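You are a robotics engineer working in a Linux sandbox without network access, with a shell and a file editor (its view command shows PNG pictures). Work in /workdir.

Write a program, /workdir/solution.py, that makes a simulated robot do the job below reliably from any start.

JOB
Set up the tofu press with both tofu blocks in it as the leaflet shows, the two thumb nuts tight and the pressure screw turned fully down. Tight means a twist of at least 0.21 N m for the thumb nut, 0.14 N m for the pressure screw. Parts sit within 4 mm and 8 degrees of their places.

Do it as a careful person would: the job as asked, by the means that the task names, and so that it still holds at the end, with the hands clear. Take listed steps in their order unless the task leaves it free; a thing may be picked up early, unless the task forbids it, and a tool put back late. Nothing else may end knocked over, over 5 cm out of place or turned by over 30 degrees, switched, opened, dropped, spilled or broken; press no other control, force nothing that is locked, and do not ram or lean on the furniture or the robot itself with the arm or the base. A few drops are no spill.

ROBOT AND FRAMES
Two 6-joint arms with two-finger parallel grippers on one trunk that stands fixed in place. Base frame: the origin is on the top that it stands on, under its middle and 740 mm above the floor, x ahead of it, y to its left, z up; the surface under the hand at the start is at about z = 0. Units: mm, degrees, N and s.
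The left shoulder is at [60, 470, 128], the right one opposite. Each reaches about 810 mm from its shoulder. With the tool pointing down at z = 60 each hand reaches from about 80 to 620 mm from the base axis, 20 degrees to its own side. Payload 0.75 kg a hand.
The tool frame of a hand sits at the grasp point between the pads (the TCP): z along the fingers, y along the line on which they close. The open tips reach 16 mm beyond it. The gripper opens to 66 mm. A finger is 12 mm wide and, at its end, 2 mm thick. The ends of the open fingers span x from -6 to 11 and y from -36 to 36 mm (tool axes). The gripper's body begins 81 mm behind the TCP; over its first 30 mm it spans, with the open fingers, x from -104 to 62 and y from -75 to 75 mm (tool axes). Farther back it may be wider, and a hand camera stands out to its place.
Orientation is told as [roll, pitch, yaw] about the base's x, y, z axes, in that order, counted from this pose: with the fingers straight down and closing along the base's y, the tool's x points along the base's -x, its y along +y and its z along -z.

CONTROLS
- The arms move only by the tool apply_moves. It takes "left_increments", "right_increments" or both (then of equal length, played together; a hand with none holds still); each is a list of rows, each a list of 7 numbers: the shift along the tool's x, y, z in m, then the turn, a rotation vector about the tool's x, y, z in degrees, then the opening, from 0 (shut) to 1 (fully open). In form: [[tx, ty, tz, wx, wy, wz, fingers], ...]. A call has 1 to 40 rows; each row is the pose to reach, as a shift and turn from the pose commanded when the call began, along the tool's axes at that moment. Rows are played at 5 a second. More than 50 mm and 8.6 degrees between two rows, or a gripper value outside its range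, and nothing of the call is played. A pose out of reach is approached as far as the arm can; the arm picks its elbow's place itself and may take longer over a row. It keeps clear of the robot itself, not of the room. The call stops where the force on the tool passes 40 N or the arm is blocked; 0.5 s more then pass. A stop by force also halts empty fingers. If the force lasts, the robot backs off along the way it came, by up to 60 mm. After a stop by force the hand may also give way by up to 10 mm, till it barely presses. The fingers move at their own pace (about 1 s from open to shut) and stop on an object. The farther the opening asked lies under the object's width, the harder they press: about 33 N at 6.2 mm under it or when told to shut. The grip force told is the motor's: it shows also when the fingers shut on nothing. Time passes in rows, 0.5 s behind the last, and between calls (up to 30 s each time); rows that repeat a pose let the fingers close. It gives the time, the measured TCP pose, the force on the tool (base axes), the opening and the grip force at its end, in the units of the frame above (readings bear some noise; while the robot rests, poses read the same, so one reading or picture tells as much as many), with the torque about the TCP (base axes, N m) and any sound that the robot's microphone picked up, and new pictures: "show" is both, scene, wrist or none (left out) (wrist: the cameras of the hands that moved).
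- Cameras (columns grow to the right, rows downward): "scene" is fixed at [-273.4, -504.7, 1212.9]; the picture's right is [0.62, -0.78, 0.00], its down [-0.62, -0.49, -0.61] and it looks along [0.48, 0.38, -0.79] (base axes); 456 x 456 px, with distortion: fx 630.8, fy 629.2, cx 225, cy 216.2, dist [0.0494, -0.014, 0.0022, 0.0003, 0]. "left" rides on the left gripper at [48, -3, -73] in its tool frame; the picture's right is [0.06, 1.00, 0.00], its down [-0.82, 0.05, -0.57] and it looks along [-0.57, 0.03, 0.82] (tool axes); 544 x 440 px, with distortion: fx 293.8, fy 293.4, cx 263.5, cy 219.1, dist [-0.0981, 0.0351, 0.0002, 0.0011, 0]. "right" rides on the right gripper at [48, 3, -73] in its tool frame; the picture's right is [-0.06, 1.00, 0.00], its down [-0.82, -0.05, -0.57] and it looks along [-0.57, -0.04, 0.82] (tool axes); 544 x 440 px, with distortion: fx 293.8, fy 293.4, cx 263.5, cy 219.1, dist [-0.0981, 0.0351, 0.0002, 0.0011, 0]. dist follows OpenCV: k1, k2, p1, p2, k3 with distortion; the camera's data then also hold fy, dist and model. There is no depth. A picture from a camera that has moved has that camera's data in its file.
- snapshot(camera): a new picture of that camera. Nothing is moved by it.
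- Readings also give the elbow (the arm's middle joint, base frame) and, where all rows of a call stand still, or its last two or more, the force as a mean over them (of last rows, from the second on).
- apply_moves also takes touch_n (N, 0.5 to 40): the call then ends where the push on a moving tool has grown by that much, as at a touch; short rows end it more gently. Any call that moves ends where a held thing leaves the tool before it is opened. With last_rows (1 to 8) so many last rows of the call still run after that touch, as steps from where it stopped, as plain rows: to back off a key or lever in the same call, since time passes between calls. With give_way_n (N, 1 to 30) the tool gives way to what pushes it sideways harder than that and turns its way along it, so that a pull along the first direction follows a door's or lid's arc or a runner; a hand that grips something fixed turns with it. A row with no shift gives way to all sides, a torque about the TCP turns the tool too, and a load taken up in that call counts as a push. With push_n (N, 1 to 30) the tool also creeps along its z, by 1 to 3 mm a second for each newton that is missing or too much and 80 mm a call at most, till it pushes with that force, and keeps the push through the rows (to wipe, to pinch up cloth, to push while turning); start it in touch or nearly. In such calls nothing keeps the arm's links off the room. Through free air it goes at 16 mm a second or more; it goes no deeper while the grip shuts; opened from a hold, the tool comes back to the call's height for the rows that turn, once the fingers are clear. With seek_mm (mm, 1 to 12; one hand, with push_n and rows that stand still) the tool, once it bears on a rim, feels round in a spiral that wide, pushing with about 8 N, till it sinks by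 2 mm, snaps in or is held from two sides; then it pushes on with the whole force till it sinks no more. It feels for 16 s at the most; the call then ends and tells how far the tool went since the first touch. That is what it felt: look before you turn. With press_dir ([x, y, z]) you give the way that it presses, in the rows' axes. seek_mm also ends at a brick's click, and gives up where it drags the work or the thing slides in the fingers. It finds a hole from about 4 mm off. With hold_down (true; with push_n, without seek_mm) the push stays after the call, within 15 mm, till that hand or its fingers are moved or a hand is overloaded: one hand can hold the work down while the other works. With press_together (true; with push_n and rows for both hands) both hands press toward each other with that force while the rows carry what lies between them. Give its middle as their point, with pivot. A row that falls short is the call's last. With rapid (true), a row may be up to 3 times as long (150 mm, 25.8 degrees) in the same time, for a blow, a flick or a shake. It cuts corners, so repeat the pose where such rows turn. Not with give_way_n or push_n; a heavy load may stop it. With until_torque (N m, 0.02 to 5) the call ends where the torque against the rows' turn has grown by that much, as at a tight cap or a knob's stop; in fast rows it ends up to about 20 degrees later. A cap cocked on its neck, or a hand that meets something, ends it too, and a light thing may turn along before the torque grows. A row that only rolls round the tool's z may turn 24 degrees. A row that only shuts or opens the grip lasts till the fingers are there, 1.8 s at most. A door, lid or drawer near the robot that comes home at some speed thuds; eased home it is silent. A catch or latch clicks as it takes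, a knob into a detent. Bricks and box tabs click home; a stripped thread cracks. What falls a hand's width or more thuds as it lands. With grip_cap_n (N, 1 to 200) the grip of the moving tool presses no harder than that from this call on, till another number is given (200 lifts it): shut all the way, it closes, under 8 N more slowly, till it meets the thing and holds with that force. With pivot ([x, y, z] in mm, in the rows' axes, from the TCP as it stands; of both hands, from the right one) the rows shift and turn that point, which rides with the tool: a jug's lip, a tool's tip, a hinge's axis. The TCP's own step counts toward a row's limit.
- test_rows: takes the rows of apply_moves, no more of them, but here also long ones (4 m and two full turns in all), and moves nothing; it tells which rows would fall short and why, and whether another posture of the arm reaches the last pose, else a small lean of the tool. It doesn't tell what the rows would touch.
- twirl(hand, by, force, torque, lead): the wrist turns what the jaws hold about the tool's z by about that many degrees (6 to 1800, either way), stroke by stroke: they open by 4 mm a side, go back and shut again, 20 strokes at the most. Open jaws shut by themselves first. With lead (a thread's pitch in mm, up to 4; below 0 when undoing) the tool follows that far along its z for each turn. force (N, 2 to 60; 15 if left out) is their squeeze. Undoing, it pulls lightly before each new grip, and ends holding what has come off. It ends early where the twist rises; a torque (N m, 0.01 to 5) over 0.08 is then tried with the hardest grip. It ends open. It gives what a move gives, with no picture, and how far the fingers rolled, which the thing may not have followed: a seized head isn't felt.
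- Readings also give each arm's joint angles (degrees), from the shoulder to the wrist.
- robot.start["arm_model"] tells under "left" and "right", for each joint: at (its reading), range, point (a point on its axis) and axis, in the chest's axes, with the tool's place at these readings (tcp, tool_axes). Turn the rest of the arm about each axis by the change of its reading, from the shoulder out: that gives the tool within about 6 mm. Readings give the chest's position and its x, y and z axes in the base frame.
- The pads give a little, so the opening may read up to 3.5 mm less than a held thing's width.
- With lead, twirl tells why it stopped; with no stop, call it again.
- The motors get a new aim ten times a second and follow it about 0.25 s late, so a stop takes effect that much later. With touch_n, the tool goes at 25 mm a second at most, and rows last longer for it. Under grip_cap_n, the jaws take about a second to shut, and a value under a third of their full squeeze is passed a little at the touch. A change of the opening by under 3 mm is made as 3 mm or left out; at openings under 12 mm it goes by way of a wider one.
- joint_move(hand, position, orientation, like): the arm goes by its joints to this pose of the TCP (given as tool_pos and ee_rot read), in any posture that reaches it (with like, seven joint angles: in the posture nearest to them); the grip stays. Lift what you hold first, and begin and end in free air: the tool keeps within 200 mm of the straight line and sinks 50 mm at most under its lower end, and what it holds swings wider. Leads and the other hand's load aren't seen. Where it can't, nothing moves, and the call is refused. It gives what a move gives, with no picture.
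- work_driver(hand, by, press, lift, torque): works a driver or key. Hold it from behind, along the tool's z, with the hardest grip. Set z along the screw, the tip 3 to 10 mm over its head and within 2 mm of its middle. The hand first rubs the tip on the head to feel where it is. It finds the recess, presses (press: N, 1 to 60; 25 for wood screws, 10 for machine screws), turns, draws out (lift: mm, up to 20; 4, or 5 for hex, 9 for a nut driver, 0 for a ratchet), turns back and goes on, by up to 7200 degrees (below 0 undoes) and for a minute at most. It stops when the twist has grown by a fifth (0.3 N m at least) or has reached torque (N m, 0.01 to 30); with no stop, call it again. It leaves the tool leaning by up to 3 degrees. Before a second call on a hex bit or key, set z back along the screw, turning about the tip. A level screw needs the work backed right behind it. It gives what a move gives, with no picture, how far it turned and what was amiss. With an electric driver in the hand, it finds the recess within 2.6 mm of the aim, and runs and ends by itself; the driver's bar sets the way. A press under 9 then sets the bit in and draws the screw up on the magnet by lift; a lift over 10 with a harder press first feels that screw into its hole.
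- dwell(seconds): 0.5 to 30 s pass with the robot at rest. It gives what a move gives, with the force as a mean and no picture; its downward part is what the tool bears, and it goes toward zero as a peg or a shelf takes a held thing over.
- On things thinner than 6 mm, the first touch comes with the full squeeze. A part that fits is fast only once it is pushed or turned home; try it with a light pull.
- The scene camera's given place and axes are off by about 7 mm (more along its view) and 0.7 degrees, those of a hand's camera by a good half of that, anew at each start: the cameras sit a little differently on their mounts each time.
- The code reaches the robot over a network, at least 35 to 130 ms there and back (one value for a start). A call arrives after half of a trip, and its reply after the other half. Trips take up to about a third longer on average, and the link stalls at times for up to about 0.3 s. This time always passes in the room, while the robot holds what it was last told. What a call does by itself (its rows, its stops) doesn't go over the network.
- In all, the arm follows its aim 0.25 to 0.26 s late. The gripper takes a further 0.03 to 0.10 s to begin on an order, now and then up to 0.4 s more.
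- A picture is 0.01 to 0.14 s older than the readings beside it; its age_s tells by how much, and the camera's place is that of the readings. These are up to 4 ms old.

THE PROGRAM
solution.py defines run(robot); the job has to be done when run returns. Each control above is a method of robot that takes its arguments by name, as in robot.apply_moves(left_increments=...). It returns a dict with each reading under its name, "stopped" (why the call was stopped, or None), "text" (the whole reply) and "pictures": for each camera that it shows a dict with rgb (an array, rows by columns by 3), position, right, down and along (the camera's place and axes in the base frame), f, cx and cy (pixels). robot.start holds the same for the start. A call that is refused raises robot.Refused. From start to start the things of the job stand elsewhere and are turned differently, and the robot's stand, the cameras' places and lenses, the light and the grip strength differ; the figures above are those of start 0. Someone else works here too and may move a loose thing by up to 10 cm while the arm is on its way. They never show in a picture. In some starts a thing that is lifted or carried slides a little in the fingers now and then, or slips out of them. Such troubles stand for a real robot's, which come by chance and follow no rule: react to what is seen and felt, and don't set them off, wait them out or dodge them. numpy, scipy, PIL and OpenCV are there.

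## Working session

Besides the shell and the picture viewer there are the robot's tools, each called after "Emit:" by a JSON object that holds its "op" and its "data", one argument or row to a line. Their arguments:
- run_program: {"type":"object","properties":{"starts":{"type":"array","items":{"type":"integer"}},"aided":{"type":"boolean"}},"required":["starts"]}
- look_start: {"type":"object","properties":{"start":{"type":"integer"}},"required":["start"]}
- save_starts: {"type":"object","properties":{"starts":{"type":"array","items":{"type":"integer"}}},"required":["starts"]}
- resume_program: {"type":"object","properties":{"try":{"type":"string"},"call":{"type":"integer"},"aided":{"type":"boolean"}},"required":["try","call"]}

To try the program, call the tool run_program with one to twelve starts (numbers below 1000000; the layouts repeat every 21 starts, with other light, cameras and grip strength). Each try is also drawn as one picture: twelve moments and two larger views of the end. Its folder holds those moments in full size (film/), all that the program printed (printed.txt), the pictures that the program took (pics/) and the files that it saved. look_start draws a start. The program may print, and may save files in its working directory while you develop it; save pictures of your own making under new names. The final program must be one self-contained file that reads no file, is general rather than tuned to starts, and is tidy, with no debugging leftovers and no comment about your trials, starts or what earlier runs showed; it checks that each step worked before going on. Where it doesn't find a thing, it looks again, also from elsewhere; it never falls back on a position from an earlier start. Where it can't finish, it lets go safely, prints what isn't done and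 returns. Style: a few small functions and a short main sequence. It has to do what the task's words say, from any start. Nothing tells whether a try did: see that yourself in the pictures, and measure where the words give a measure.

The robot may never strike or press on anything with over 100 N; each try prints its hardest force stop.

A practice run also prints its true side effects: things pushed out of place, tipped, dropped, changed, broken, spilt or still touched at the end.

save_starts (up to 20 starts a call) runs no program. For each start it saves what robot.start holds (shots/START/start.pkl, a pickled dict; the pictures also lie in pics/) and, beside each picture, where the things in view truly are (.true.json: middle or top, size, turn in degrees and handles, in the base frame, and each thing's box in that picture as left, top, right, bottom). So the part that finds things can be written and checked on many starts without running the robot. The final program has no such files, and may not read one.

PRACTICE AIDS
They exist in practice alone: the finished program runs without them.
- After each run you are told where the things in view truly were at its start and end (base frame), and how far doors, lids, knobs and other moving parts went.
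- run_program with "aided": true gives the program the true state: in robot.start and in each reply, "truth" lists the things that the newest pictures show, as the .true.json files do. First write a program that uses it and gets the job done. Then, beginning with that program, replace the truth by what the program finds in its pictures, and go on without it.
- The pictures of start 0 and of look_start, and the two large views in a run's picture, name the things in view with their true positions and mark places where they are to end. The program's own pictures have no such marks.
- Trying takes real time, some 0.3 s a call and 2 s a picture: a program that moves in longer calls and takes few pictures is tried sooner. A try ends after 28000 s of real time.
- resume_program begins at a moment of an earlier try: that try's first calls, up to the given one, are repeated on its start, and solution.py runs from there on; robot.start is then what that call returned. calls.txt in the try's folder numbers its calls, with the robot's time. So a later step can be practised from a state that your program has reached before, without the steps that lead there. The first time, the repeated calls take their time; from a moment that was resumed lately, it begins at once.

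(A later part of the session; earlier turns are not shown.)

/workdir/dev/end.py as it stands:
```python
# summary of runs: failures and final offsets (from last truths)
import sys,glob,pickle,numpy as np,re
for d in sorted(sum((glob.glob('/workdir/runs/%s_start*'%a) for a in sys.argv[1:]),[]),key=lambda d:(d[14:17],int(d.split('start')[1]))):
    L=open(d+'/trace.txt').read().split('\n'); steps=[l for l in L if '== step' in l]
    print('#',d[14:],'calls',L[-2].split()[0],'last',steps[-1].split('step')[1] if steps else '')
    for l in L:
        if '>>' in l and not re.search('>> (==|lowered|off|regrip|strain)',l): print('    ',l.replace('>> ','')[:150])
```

Emit:
{"op": "run_program", "data": {
  "starts": [250,251,252,253,254,255,256,257,258,259,260,261],
  "aided": true
}}

```text
start 250: the program ran to its end; ended at 1230 s after 882 calls; force stops 0; side effects: none; picture: runs/064_start250/film.png
truly, at the start (base frame, mm): tofu press base middle [334.0, -3.0, 71.0], turned -89.0 degrees; drip pan middle [249.0, 301.0, 14.0], turned -91.0 degrees; tofu mold middle [352.0, 299.0, 35.0], turned -91.0 degrees; tofu block middle [466.0, 351.0, 24.0], turned 163.0 degrees; tofu block middle [446.0, 238.0, 24.0], turned -88.0 degrees; pressing plate middle [253.0, -247.0, 19.0], turned -82.0 degrees; cross bar middle [335.0, -300.0, 12.0], turned -90.0 degrees; nylon washer middle [433.0, -230.0, 15.0], turned -90.0 degrees; nylon washer middle [433.0, -290.0, 15.0], turned -90.0 degrees; thumb nut middle [486.0, -230.0, 12.0], turned -90.0 degrees; thumb nut middle [389.0, -265.0, 12.0], turned 68.0 degrees; pressure screw middle [283.0, -367.0, 24.0], turned 89.0 degrees; beige prep tray middle [368.0, -300.0, 15.0], turned -90.0 degrees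; blue prep tray middle [344.0, 289.0, 6.0], turned -91.0 degrees; tofu press leaflet middle [644.0, 30.0, 133.0], turned -88.0 degrees; napkin middle [322.0, 514.0, 17.0], its own corners [[263.0, 577.0, 1.0], [244.0, 437.0, 1.0], [401.0, 448.0, 1.0], [384.0, 594.0, 1.0]], 25% lying open
truly, at the end (base frame, mm): tofu press base middle [249.0, -18.0, 71.0], turned -8.0 degrees; drip pan middle [248.0, -18.0, 32.0], turned -8.0 degrees; tofu mold middle [249.0, -17.0, 57.0], turned -8.0 degrees; tofu block middle [224.0, -14.0, 54.0], turned 172.0 degrees; tofu block middle [276.0, -21.0, 54.0], turned 172.0 degrees; pressing plate middle [250.0, -17.0, 89.0], turned -8.0 degrees; cross bar middle [250.0, -17.0, 120.0], turned 172.0 degrees; thumb nut middle [158.0, -5.0, 140.0], turned -132.0 degrees; thumb nut middle [340.0, -30.0, 140.0], turned 128.0 degrees; pressure screw middle [250.0, -17.0, 133.0], turned -138.0 degrees; napkin middle [322.0, 514.0, 17.0], its own corners [[263.0, 577.0, 1.0], [244.0, 437.0, 1.0], [401.0, 448.0, 1.0], [384.0, 594.0, 1.0]], 25% lying open; blue prep tray middle [344.0, 289.0, 6.0], turned -91.0 degrees; beige prep tray middle [369.0, -302.0, 15.0], turned -90.0 degrees
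last step 11 pressure screw calls 882

start 251: the program ran to its end; ended at 1503 s after 962 calls; force stops 0; side effects: none; picture: runs/064_start251/film.png
truly, at the start (base frame, mm): tofu press base middle [300.0, 28.0, 71.0], turned 106.0 degrees; drip pan middle [271.0, 310.0, 14.0], turned -90.0 degrees; tofu mold middle [374.0, 310.0, 35.0], turned -90.0 degrees; tofu block middle [455.0, 339.0, 24.0], turned 23.0 degrees; tofu block middle [469.0, 265.0, 24.0], turned -90.0 degrees; pressing plate middle [256.0, -295.0, 19.0], turned -93.0 degrees; cross bar middle [326.0, -299.0, 12.0], turned -93.0 degrees; nylon washer middle [428.0, -234.0, 15.0], turned -93.0 degrees; nylon washer middle [425.0, -294.0, 15.0], turned -93.0 degrees; thumb nut middle [237.0, -200.0, 12.0], turned 33.0 degrees; thumb nut middle [236.0, -395.0, 12.0], turned 126.0 degrees; pressure screw middle [386.0, -393.0, 24.0], turned -52.0 degrees; beige prep tray middle [359.0, -301.0, 15.0], turned -93.0 degrees; blue prep tray middle [366.0, 300.0, 6.0], turned -90.0 degrees; tofu press leaflet middle [636.0, 0.0, 133.0], turned -90.0 degrees
truly, at the end (base frame, mm): tofu press base middle [237.0, -22.0, 71.0], turned 173.0 degrees; drip pan middle [237.0, -23.0, 32.0], turned -7.0 degrees; tofu mold middle [237.0, -23.0, 57.0], turned -7.0 degrees; tofu block middle [263.0, -26.0, 54.0], turned -7.0 degrees; tofu block middle [210.0, -19.0, 54.0], turned -7.0 degrees; pressing plate middle [238.0, -22.0, 89.0], turned -7.0 degrees; cross bar middle [237.0, -21.0, 120.0], turned 173.0 degrees; thumb nut middle [328.0, -34.0, 140.0], turned 48.0 degrees; thumb nut middle [146.0, -10.0, 140.0], turned -178.0 degrees; pressure screw middle [381.0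, -398.0, 33.0], turned -140.0 degrees; napkin middle [322.0, 514.0, 17.0], its own corners [[263.0, 577.0, 1.0], [244.0, 437.0, 1.0], [401.0, 448.0, 1.0], [384.0, 594.0, 1.0]], 25% lying open; blue prep tray middle [366.0, 300.0, 6.0], turned -90.0 degrees; beige prep tray middle [359.0, -301.0, 15.0], turned -93.0 degrees; bamboo peg middle [247.0, 775.0, 52.0], turned -90.0 degrees; bamboo peg middle [203.0, 775.0, 52.0], turned -90.0 degrees; chopstick cup middle [336.0, 798.0, 50.0], turned -90.0 degrees
last step 11 pressure screw calls 962

start 252: the program ran to its end; ended at 1261 s after 834 calls; force stops 0; side effects: none; picture: runs/064_start252/film.png
truly, at the start (base frame, mm): tofu press base middle [290.0, 47.0, 71.0], turned -14.0 degrees; drip pan middle [257.0, 359.0, 14.0], turned 81.0 degrees; tofu mold middle [366.0, 327.0, 35.0], turned -90.0 degrees; tofu block middle [461.0, 372.0, 24.0], turned -90.0 degrees; tofu block middle [471.0, 295.0, 24.0], turned -139.0 degrees; pressing plate middle [263.0, -250.0, 19.0], turned -90.0 degrees; cross bar middle [333.0, -250.0, 12.0], turned -90.0 degrees; nylon washer middle [431.0, -180.0, 15.0], turned -90.0 degrees; nylon washer middle [431.0, -240.0, 15.0], turned -90.0 degrees; thumb nut middle [497.0, -170.0, 12.0], turned 57.0 degrees; thumb nut middle [385.0, -218.0, 12.0], turned 11.0 degrees; pressure screw middle [513.0, -337.0, 24.0], turned 29.0 degrees; beige prep tray middle [366.0, -250.0, 15.0], turned -90.0 degrees; blue prep tray middle [358.0, 317.0, 6.0], turned -90.0 degrees; tofu press leaflet middle [641.0, -15.0, 133.0], turned -91.0 degrees
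truly, at the end (base frame, mm): tofu press base middle [243.0, -24.0, 71.0], turned -10.0 degrees; drip pan middle [244.0, -25.0, 32.0], turned -10.0 degrees; tofu mold middle [243.0, -25.0, 57.0], turned -10.0 degrees; tofu block middle [267.0, -29.0, 54.0], turned 170.0 degrees; tofu block middle [217.0, -21.0, 54.0], turned -10.0 degrees; pressing plate middle [243.0, -25.0, 89.0], turned -10.0 degrees; cross bar middle [243.0, -23.0, 120.0], turned 170.0 degrees; nylon washer middle [153.0, -9.0, 130.0], turned -29.0 degrees; thumb nut middle [152.0, -8.0, 140.0], turned 24.0 degrees; thumb nut middle [333.0, -39.0, 140.0], turned 26.0 degrees; pressure screw middle [243.0, -23.0, 133.0], turned -149.0 degrees; napkin middle [322.0, 564.0, 17.0], its own corners [[263.0, 627.0, 1.0], [244.0, 487.0, 1.0], [401.0, 498.0, 1.0], [384.0, 644.0, 1.0]], 25% lying open; blue prep tray middle [358.0, 317.0, 6.0], turned -90.0 degrees; beige prep tray middle [366.0, -250.0, 15.0], turned -90.0 degrees
last step 11 pressure screw calls 834

start 253: the program ran to its end; ended at 1562 s after 1013 calls; force stops 0; side effects: none; picture: runs/064_start253/film.png
truly, at the start (base frame, mm): tofu press base middle [340.0, 75.0, 71.0], turned -12.0 degrees; drip pan middle [263.0, 399.0, 14.0], turned -94.0 degrees; tofu mold middle [366.0, 416.0, 35.0], turned -94.0 degrees; tofu block middle [355.0, 303.0, 24.0], turned 139.0 degrees; tofu block middle [458.0, 341.0, 24.0], turned -94.0 degrees; pressing plate middle [250.0, -147.0, 19.0], turned -78.0 degrees; cross bar middle [326.0, -201.0, 12.0], turned -89.0 degrees; nylon washer middle [423.0, -129.0, 15.0], turned -89.0 degrees; nylon washer middle [424.0, -189.0, 15.0], turned -89.0 degrees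; thumb nut middle [377.0, -181.0, 12.0], turned 116.0 degrees; thumb nut middle [275.0, -237.0, 12.0], turned 100.0 degrees; pressure screw middle [386.0, -313.0, 24.0], turned -99.0 degrees; beige prep tray middle [359.0, -200.0, 15.0], turned -89.0 degrees; blue prep tray middle [358.0, 383.0, 6.0], turned -94.0 degrees; tofu press leaflet middle [643.0, 184.0, 133.0], turned -88.0 degrees
truly, at the end (base frame, mm): tofu press base middle [234.0, -13.0, 71.0], turned -2.0 degrees; drip pan middle [234.0, -13.0, 32.0], turned 178.0 degrees; tofu mold middle [234.0, -14.0, 57.0], turned -2.0 degrees; tofu block middle [260.0, -16.0, 54.0], turned -2.0 degrees; tofu block middle [208.0, -12.0, 54.0], turned -2.0 degrees; pressing plate middle [235.0, -13.0, 89.0], turned -2.0 degrees; cross bar middle [235.0, -14.0, 120.0], turned 178.0 degrees; nylon washer middle [326.0, -17.0, 130.0], turned -34.0 degrees; nylon washer middle [424.0, -191.0, 15.0], turned -89.0 degrees; thumb nut middle [326.0, -17.0, 140.0], turned -180.0 degrees; thumb nut middle [142.0, -10.0, 140.0], turned 132.0 degrees; pressure screw middle [235.0, -14.0, 133.0], turned -148.0 degrees; blue prep tray middle [358.0, 383.0, 6.0], turned -94.0 degrees; napkin middle [322.0, 614.0, 17.0], its own corners [[263.0, 677.0, 1.0], [244.0, 537.0, 1.0], [401.0, 548.0, 1.0], [384.0, 694.0, 1.0]], 25% lying open; beige prep tray middle [359.0, -202.0, 15.0], turned -89.0 degrees
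last step 11 pressure screw calls 1013

start 254: the program ran to its end; ended at 1212 s after 866 calls; force stops 0; side effects: none; picture: runs/064_start254/film.png
truly, at the start (base frame, mm): tofu press base middle [315.0, -2.0, 71.0], turned -175.0 degrees; drip pan middle [248.0, 300.0, 14.0], turned -82.0 degrees; tofu mold middle [360.0, 274.0, 35.0], turned 103.0 degrees; tofu block middle [419.0, 397.0, 24.0], turned 7.0 degrees; tofu block middle [450.0, 283.0, 24.0], turned -82.0 degrees; pressing plate middle [258.0, -239.0, 19.0], turned -93.0 degrees; cross bar middle [328.0, -243.0, 12.0], turned -93.0 degrees; nylon washer middle [429.0, -178.0, 15.0], turned -93.0 degrees; nylon washer middle [426.0, -237.0, 15.0], turned -93.0 degrees; thumb nut middle [417.0, -348.0, 12.0], turned -172.0 degrees; thumb nut middle [479.0, -240.0, 12.0], turned -93.0 degrees; pressure screw middle [472.0, -305.0, 24.0], turned -136.0 degrees; beige prep tray middle [361.0, -244.0, 15.0], turned -93.0 degrees; blue prep tray middle [343.0, 303.0, 6.0], turned -82.0 degrees; tofu press leaflet middle [650.0, 92.0, 133.0], turned -90.0 degrees
truly, at the end (base frame, mm): tofu press base middle [239.0, -24.0, 71.0], turned 175.0 degrees; drip pan middle [239.0, -25.0, 32.0], turned -5.0 degrees; tofu mold middle [239.0, -24.0, 57.0], turned 175.0 degrees; tofu block middle [213.0, -21.0, 54.0], turned -5.0 degrees; tofu block middle [264.0, -24.0, 54.0], turned 175.0 degrees; pressing plate middle [239.0, -24.0, 89.0], turned -5.0 degrees; cross bar middle [240.0, -24.0, 120.0], turned 175.0 degrees; thumb nut middle [331.0, -32.0, 140.0], turned -18.0 degrees; thumb nut middle [148.0, -16.0, 140.0], turned -128.0 degrees; pressure screw middle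 [240.0, -24.0, 133.0], turned -129.0 degrees; napkin middle [322.0, 564.0, 17.0], its own corners [[263.0, 627.0, 1.0], [244.0, 487.0, 1.0], [401.0, 498.0, 1.0], [384.0, 644.0, 1.0]], 25% lying open; blue prep tray middle [343.0, 303.0, 6.0], turned -82.0 degrees; beige prep tray middle [361.0, -244.0, 15.0], turned -93.0 degrees
last step 11 pressure screw calls 866

start 255: the program ran to its end; ended at 1267 s after 856 calls; force stops 0; side effects: none; picture: runs/064_start255/film.png
truly, at the start (base frame, mm): tofu press base middle [328.0, 19.0, 71.0], turned 115.0 degrees; drip pan middle [268.0, 310.0, 14.0], turned 89.0 degrees; tofu mold middle [374.0, 310.0, 35.0], turned -90.0 degrees; tofu block middle [469.0, 355.0, 24.0], turned -90.0 degrees; tofu block middle [438.0, 216.0, 24.0], turned -90.0 degrees; pressing plate middle [257.0, -286.0, 19.0], turned -93.0 degrees; cross bar middle [327.0, -290.0, 12.0], turned -93.0 degrees; nylon washer middle [429.0, -225.0, 15.0], turned -93.0 degrees; nylon washer middle [426.0, -285.0, 15.0], turned -93.0 degrees; thumb nut middle [497.0, -213.0, 12.0], turned 131.0 degrees; thumb nut middle [483.0, -382.0, 12.0], turned -6.0 degrees; pressure screw middle [517.0, -275.0, 20.0], turned -176.0 degrees; blue prep tray middle [366.0, 300.0, 6.0], turned -90.0 degrees; beige prep tray middle [360.0, -292.0, 15.0], turned -93.0 degrees; tofu press leaflet middle [648.0, -24.0, 133.0], turned -90.0 degrees; napkin middle [322.0, 514.0, 17.0], its own corners [[263.0, 577.0, 1.0], [244.0, 437.0, 1.0], [401.0, 448.0, 1.0], [384.0, 594.0, 1.0]], 25% lying open
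truly, at the end (base frame, mm): tofu press base middle [248.0, -21.0, 71.0], turned 172.0 degrees; drip pan middle [248.0, -20.0, 32.0], turned 172.0 degrees; tofu mold middle [249.0, -20.0, 57.0], turned -7.0 degrees; tofu block middle [223.0, -16.0, 54.0], turned -7.0 degrees; tofu block middle [274.0, -23.0, 54.0], turned 172.0 degrees; pressing plate middle [250.0, -20.0, 89.0], turned -7.0 degrees; cross bar middle [248.0, -21.0, 120.0], turned 172.0 degrees; nylon washer middle [158.0, -8.0, 130.0], turned -49.0 degrees; nylon washer middle [340.0, -33.0, 130.0], turned -22.0 degrees; thumb nut middle [339.0, -33.0, 140.0], turned 131.0 degrees; thumb nut middle [157.0, -8.0, 140.0], turned 52.0 degrees; pressure screw middle [248.0, -21.0, 133.0], turned -136.0 degrees; napkin middle [322.0, 514.0, 17.0], its own corners [[263.0, 577.0, 1.0], [244.0, 437.0, 1.0], [401.0, 448.0, 1.0], [384.0, 594.0, 1.0]], 25% lying open; blue prep tray middle [366.0, 300.0, 6.0], turned -90.0 degrees; beige prep tray middle [363.0, -290.0, 15.0], turned -93.0 degrees; bamboo peg middle [247.0, 775.0, 52.0], turned -90.0 degrees
last step 11 pressure screw calls 856

start 256: the program ran to its end; ended at 1222 s after 867 calls; force stops 0; side effects: none; picture: runs/064_start256/film.png
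truly, at the start (base frame, mm): tofu press base middle [324.0, 9.0, 71.0], turned -61.0 degrees; drip pan middle [221.0, 310.0, 14.0], turned -90.0 degrees; tofu mold middle [324.0, 310.0, 35.0], turned -90.0 degrees; tofu block middle [419.0, 355.0, 24.0], turned -90.0 degrees; tofu block middle [418.0, 226.0, 24.0], turned -29.0 degrees; pressing plate middle [213.0, -300.0, 19.0], turned -90.0 degrees; cross bar middle [283.0, -300.0, 12.0], turned -90.0 degrees; nylon washer middle [381.0, -230.0, 15.0], turned -90.0 degrees; nylon washer middle [381.0, -290.0, 15.0], turned -90.0 degrees; thumb nut middle [341.0, -397.0, 12.0], turned 34.0 degrees; thumb nut middle [433.0, -253.0, 12.0], turned -44.0 degrees; pressure screw middle [437.0, -358.0, 24.0], turned 73.0 degrees; beige prep tray middle [316.0, -300.0, 15.0], turned -90.0 degrees; tofu press leaflet middle [587.0, 45.0, 133.0], turned -90.0 degrees; blue prep tray middle [316.0, 300.0, 6.0], turned -90.0 degrees
truly, at the end (base frame, mm): tofu press base middle [231.0, -23.0, 71.0], turned -6.0 degrees; drip pan middle [231.0, -24.0, 32.0], turned -6.0 degrees; tofu mold middle [231.0, -24.0, 57.0], turned -6.0 degrees; tofu block middle [257.0, -28.0, 54.0], turned 173.0 degrees; tofu block middle [206.0, -21.0, 54.0], turned -7.0 degrees; pressing plate middle [231.0, -24.0, 89.0], turned -6.0 degrees; cross bar middle [230.0, -23.0, 120.0], turned 174.0 degrees; nylon washer middle [140.0, -13.0, 130.0], turned -45.0 degrees; nylon washer middle [322.0, -34.0, 130.0], turned -8.0 degrees; thumb nut middle [322.0, -33.0, 140.0], turned 93.0 degrees; thumb nut middle [140.0, -13.0, 140.0], turned 27.0 degrees; pressure screw middle [230.0, -23.0, 133.0], turned -119.0 degrees; napkin middle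 [272.0, 514.0, 17.0], its own corners [[213.0, 577.0, 1.0], [194.0, 437.0, 1.0], [351.0, 448.0, 1.0], [334.0, 594.0, 1.0]], 25% lying open; beige prep tray middle [316.0, -300.0, 15.0], turned -90.0 degrees; blue prep tray middle [316.0, 300.0, 6.0], turned -90.0 degrees; bamboo peg middle [197.0, 775.0, 52.0], turned -90.0 degrees
last step 11 pressure screw calls 867

start 257: the program ran to its end; ended at 1250 s after 852 calls; force stops 0; side effects: none; picture: runs/064_start257/film.png
truly, at the start (base frame, mm): tofu press base middle [340.0, 13.0, 71.0], turned 3.0 degrees; drip pan middle [271.0, 360.0, 14.0], turned -90.0 degrees; tofu mold middle [374.0, 360.0, 35.0], turned -90.0 degrees; tofu block middle [476.0, 360.0, 24.0], turned 60.0 degrees; tofu block middle [478.0, 277.0, 24.0], turned -178.0 degrees; pressing plate middle [257.0, -237.0, 19.0], turned -94.0 degrees; cross bar middle [326.0, -242.0, 12.0], turned -94.0 degrees; nylon washer middle [429.0, -180.0, 15.0], turned -94.0 degrees; nylon washer middle [425.0, -240.0, 15.0], turned -94.0 degrees; thumb nut middle [485.0, -326.0, 12.0], turned 56.0 degrees; thumb nut middle [478.0, -244.0, 12.0], turned -94.0 degrees; pressure screw middle [264.0, -133.0, 24.0], turned 29.0 degrees; beige prep tray middle [359.0, -245.0, 15.0], turned -94.0 degrees; tofu press leaflet middle [649.0, 54.0, 133.0], turned -89.0 degrees; blue prep tray middle [366.0, 350.0, 6.0], turned -90.0 degrees
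truly, at the end (base frame, mm): tofu press base middle [231.0, -27.0, 71.0], turned -9.0 degrees; drip pan middle [230.0, -27.0, 32.0], turned -9.0 degrees; tofu mold middle [230.0, -26.0, 57.0], turned -9.0 degrees; tofu block middle [257.0, -31.0, 54.0], turned -9.0 degrees; tofu block middle [205.0, -22.0, 54.0], turned -9.0 degrees; pressing plate middle [230.0, -26.0, 89.0], turned -9.0 degrees; cross bar middle [231.0, -26.0, 120.0], turned 171.0 degrees; nylon washer middle [141.0, -12.0, 130.0], turned -37.0 degrees; nylon washer middle [321.0, -42.0, 130.0], turned -13.0 degrees; thumb nut middle [140.0, -12.0, 140.0], turned 142.0 degrees; thumb nut middle [321.0, -42.0, 140.0], turned -126.0 degrees; pressure screw middle [231.0, -26.0, 133.0], turned -153.0 degrees; blue prep tray middle [366.0, 350.0, 6.0], turned -90.0 degrees; napkin middle [322.0, 564.0, 17.0], its own corners [[263.0, 627.0, 1.0], [244.0, 487.0, 1.0], [401.0, 498.0, 1.0], [384.0, 644.0, 1.0]], 25% lying open; beige prep tray middle [359.0, -245.0, 15.0], turned -94.0 degrees
last step 11 pressure screw calls 852

start 258: the program ran to its end; ended at 1221 s after 839 calls; force stops 0; side effects: none; picture: runs/064_start258/film.png
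truly, at the start (base frame, mm): tofu press base middle [330.0, -4.0, 71.0], turned -20.0 degrees; drip pan middle [271.0, 360.0, 14.0], turned -90.0 degrees; tofu mold middle [374.0, 360.0, 35.0], turned -90.0 degrees; tofu block middle [455.0, 370.0, 24.0], turned 9.0 degrees; tofu block middle [476.0, 277.0, 24.0], turned -105.0 degrees; pressing plate middle [258.0, -254.0, 19.0], turned -88.0 degrees; cross bar middle [328.0, -251.0, 12.0], turned -88.0 degrees; nylon washer middle [422.0, -177.0, 15.0], turned -88.0 degrees; nylon washer middle [425.0, -237.0, 15.0], turned -88.0 degrees; thumb nut middle [475.0, -175.0, 12.0], turned -88.0 degrees; thumb nut middle [469.0, -254.0, 12.0], turned 92.0 degrees; pressure screw middle [563.0, -227.0, 14.0], turned 137.0 degrees; beige prep tray middle [361.0, -250.0, 15.0], turned -88.0 degrees; tofu press leaflet middle [636.0, 62.0, 133.0], turned -90.0 degrees; blue prep tray middle [366.0, 350.0, 6.0], turned -90.0 degrees
truly, at the end (base frame, mm): tofu press base middle [239.0, -31.0, 71.0], turned -10.0 degrees; drip pan middle [239.0, -32.0, 32.0], turned -10.0 degrees; tofu mold middle [239.0, -31.0, 57.0], turned -10.0 degrees; tofu block middle [265.0, -35.0, 54.0], turned -10.0 degrees; tofu block middle [213.0, -26.0, 54.0], turned -10.0 degrees; pressing plate middle [239.0, -31.0, 89.0], turned -10.0 degrees; cross bar middle [239.0, -31.0, 120.0], turned 170.0 degrees; nylon washer middle [329.0, -48.0, 130.0], turned -10.0 degrees; thumb nut middle [149.0, -15.0, 140.0], turned -178.0 degrees; thumb nut middle [330.0, -48.0, 140.0], turned 66.0 degrees; pressure screw middle [239.0, -31.0, 133.0], turned 59.0 degrees; blue prep tray middle [366.0, 350.0, 6.0], turned -90.0 degrees; napkin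 middle [322.0, 564.0, 17.0], its own corners [[263.0, 627.0, 1.0], [244.0, 487.0, 1.0], [401.0, 498.0, 1.0], [384.0, 644.0, 1.0]], 25% lying open; beige prep tray middle [361.0, -250.0, 15.0], turned -88.0 degrees
last step 11 pressure screw calls 839

start 259: the program ran to its end; ended at 1211 s after 832 calls; force stops 0; side effects: none; picture: runs/064_start259/film.png
truly, at the start (base frame, mm): tofu press base middle [382.0, 43.0, 71.0], turned -174.0 degrees; drip pan middle [247.0, 294.0, 14.0], turned -94.0 degrees; tofu mold middle [350.0, 287.0, 35.0], turned -94.0 degrees; tofu block middle [432.0, 325.0, 24.0], turned -103.0 degrees; tofu block middle [442.0, 236.0, 24.0], turned -94.0 degrees; pressing plate middle [256.0, -310.0, 19.0], turned -91.0 degrees; cross bar middle [326.0, -311.0, 12.0], turned -91.0 degrees; nylon washer middle [425.0, -243.0, 15.0], turned -91.0 degrees; nylon washer middle [424.0, -303.0, 15.0], turned -91.0 degrees; thumb nut middle [494.0, -380.0, 12.0], turned 142.0 degrees; thumb nut middle [279.0, -209.0, 12.0], turned -1.0 degrees; pressure screw middle [379.0, -248.0, 24.0], turned -3.0 degrees; beige prep tray middle [359.0, -312.0, 15.0], turned -91.0 degrees; blue prep tray middle [341.0, 278.0, 6.0], turned -94.0 degrees; tofu press leaflet middle [634.0, 133.0, 133.0], turned -93.0 degrees
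truly, at the end (base frame, mm): tofu press base middle [250.0, -25.0, 71.0], turned 175.0 degrees; drip pan middle [251.0, -26.0, 32.0], turned -5.0 degrees; tofu mold middle [251.0, -25.0, 57.0], turned -4.0 degrees; tofu block middle [225.0, -24.0, 54.0], turned -5.0 degrees; tofu block middle [277.0, -25.0, 54.0], turned 176.0 degrees; pressing plate middle [250.0, -26.0, 89.0], turned -4.0 degrees; cross bar middle [251.0, -24.0, 120.0], turned 175.0 degrees; thumb nut middle [159.0, -18.0, 140.0], turned -153.0 degrees; thumb nut middle [342.0, -32.0, 140.0], turned 27.0 degrees; pressure screw middle [251.0, -24.0, 133.0], turned -134.0 degrees; napkin middle [322.0, 514.0, 17.0], its own corners [[263.0, 577.0, 1.0], [244.0, 437.0, 1.0], [401.0, 448.0, 1.0], [384.0, 594.0, 1.0]], 25% lying open; beige prep tray middle [359.0, -312.0, 15.0], turned -91.0 degrees; blue prep tray middle [341.0, 278.0, 6.0], turned -94.0 degrees
last step 11 pressure screw calls 832

start 260: the program ran to its end; ended at 1224 s after 855 calls; force stops 0; side effects: none; picture: runs/064_start260/film.png
truly, at the start (base frame, mm): tofu press base middle [341.0, 9.0, 71.0], turned -36.0 degrees; drip pan middle [246.0, 295.0, 14.0], turned -87.0 degrees; tofu mold middle [348.0, 300.0, 35.0], turned -87.0 degrees; tofu block middle [441.0, 349.0, 24.0], turned -87.0 degrees; tofu block middle [445.0, 260.0, 24.0], turned -87.0 degrees; pressing plate middle [264.0, -259.0, 19.0], turned -120.0 degrees; cross bar middle [357.0, -308.0, 12.0], turned 85.0 degrees; nylon washer middle [424.0, -236.0, 15.0], turned -96.0 degrees; nylon washer middle [417.0, -296.0, 15.0], turned -96.0 degrees; thumb nut middle [476.0, -242.0, 12.0], turned -96.0 degrees;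 thumb nut middle [463.0, -398.0, 12.0], turned 111.0 degrees; pressure screw middle [262.0, -381.0, 24.0], turned -106.0 degrees; beige prep tray middle [352.0, -299.0, 15.0], turned -96.0 degrees; blue prep tray middle [341.0, 290.0, 6.0], turned -87.0 degrees; tofu press leaflet middle [644.0, -20.0, 133.0], turned -90.0 degrees
truly, at the end (base frame, mm): tofu press base middle [233.0, -27.0, 71.0], turned -5.0 degrees; drip pan middle [232.0, -28.0, 32.0], turned -5.0 degrees; tofu mold middle [233.0, -26.0, 57.0], turned -5.0 degrees; tofu block middle [208.0, -22.0, 54.0], turned -5.0 degrees; tofu block middle [259.0, -27.0, 54.0], turned 175.0 degrees; pressing plate middle [233.0, -26.0, 89.0], turned -5.0 degrees; cross bar middle [234.0, -27.0, 120.0], turned -5.0 degrees; nylon washer middle [142.0, -20.0, 130.0], turned -31.0 degrees; thumb nut middle [141.0, -19.0, 140.0], turned -177.0 degrees; pressure screw middle [234.0, -27.0, 133.0], turned -74.0 degrees; napkin middle [322.0, 514.0, 17.0], its own corners [[263.0, 577.0, 1.0], [244.0, 437.0, 1.0], [401.0, 448.0, 1.0], [384.0, 594.0, 1.0]], 25% lying open; blue prep tray middle [341.0, 290.0, 6.0], turned -87.0 degrees; beige prep tray middle [352.0, -299.0, 15.0], turned -96.0 degrees; bamboo peg middle [247.0, 775.0, 52.0], turned -90.0 degrees; bamboo peg middle [203.0, 775.0, 52.0], turned -90.0 degrees; bamboo peg middle [159.0, 775.0, 52.0], turned -90.0 degrees
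last step 11 pressure screw calls 855

start 261: the program ran to its end; ended at 1264 s after 861 calls; force stops 0; side effects: none; picture: runs/064_start261/film.png
truly, at the start (base frame, mm): tofu press base middle [309.0, -8.0, 71.0], turned -119.0 degrees; drip pan middle [245.0, 270.0, 14.0], turned -89.0 degrees; tofu mold middle [348.0, 271.0, 35.0], turned -89.0 degrees; tofu block middle [442.0, 335.0, 24.0], turned 55.0 degrees; tofu block middle [401.0, 173.0, 24.0], turned -88.0 degrees; pressing plate middle [261.0, -335.0, 19.0], turned -88.0 degrees; cross bar middle [331.0, -332.0, 12.0], turned -88.0 degrees; nylon washer middle [426.0, -259.0, 15.0], turned -88.0 degrees; nylon washer middle [428.0, -319.0, 15.0], turned -88.0 degrees; thumb nut middle [479.0, -257.0, 12.0], turned -88.0 degrees; thumb nut middle [488.0, -367.0, 12.0], turned 164.0 degrees; pressure screw middle [268.0, -249.0, 18.0], turned -70.0 degrees; beige prep tray middle [364.0, -331.0, 15.0], turned -88.0 degrees; blue prep tray middle [340.0, 261.0, 6.0], turned -89.0 degrees; tofu press leaflet middle [642.0, -2.0, 133.0], turned -91.0 degrees
truly, at the end (base frame, mm): tofu press base middle [242.0, -23.0, 71.0], turned 173.0 degrees; drip pan middle [243.0, -24.0, 32.0], turned -7.0 degrees; tofu mold middle [242.0, -22.0, 57.0], turned -7.0 degrees; tofu block middle [217.0, -17.0, 54.0], turned 173.0 degrees; tofu block middle [268.0, -24.0, 54.0], turned 173.0 degrees; pressing plate middle [242.0, -21.0, 89.0], turned -6.0 degrees; cross bar middle [243.0, -24.0, 120.0], turned 173.0 degrees; thumb nut middle [334.0, -34.0, 140.0], turned -180.0 degrees; thumb nut middle [151.0, -12.0, 140.0], turned -131.0 degrees; pressure screw middle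 [243.0, -24.0, 133.0], turned 177.0 degrees; napkin middle [322.0, 514.0, 17.0], its own corners [[263.0, 577.0, 1.0], [244.0, 437.0, 1.0], [401.0, 448.0, 1.0], [384.0, 594.0, 1.0]], 25% lying open; beige prep tray middle [364.0, -331.0, 15.0], turned -88.0 degrees; blue prep tray middle [340.0, 261.0, 6.0], turned -89.0 degrees
last step 11 pressure screw calls 861
```

```bash
cd /workdir; python3 dev/end.py 064 | grep -v "has borne" | cut -c1-170
```

```text
# 064_start250 calls 882 last  11 pressure screw
     31 base: the base is not where it was
# 064_start251 calls 962 last  11 pressure screw
     745 pressure screw: the right arm was stopped: stopped in row 5 (right hand): the held thing left the tool; the commanded pose is now the measured one
     772 pressure screw: the pressure screw is not seen in the fingers
     805 pressure screw: the pressure screw is not seen in the fingers
     839 pressure screw: the pressure screw is not seen in the fingers
     872 pressure screw: the pressure screw is not seen in the fingers
     908 pressure screw: the pressure screw is not seen in the fingers
     949 pressure screw: the right arm was stopped: stopped in row 5 (right hand): the held thing left the tool; the commanded pose is now the measured one
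# 064_start252 calls 834 last  11 pressure screw
     93 mold: the mold is no longer there
# 064_start253 calls 1013 last  11 pressure screw
     293 first washer: the washer is no longer there
     328 first washer: the washer is no longer there
     379 second washer: the washer is no longer there
     500 first nut: the fingers shut to 40 mm on the thumb nut
# 064_start254 calls 866 last  11 pressure screw
     226 pressing plate: the pressing plate is no longer there
# 064_start255 calls 856 last  11 pressure screw
# 064_start256 calls 867 last  11 pressure screw
# 064_start257 calls 852 last  11 pressure screw
     657 second nut: the right arm was stopped: stopped in row 25 (right hand): the held thing left the tool; the commanded pose is now the measured one
# 064_start258 calls 839 last  11 pressure screw
# 064_start259 calls 832 last  11 pressure screw
# 064_start260 calls 855 last  11 pressure screw
# 064_start261 calls 861 last  11 pressure screw
```

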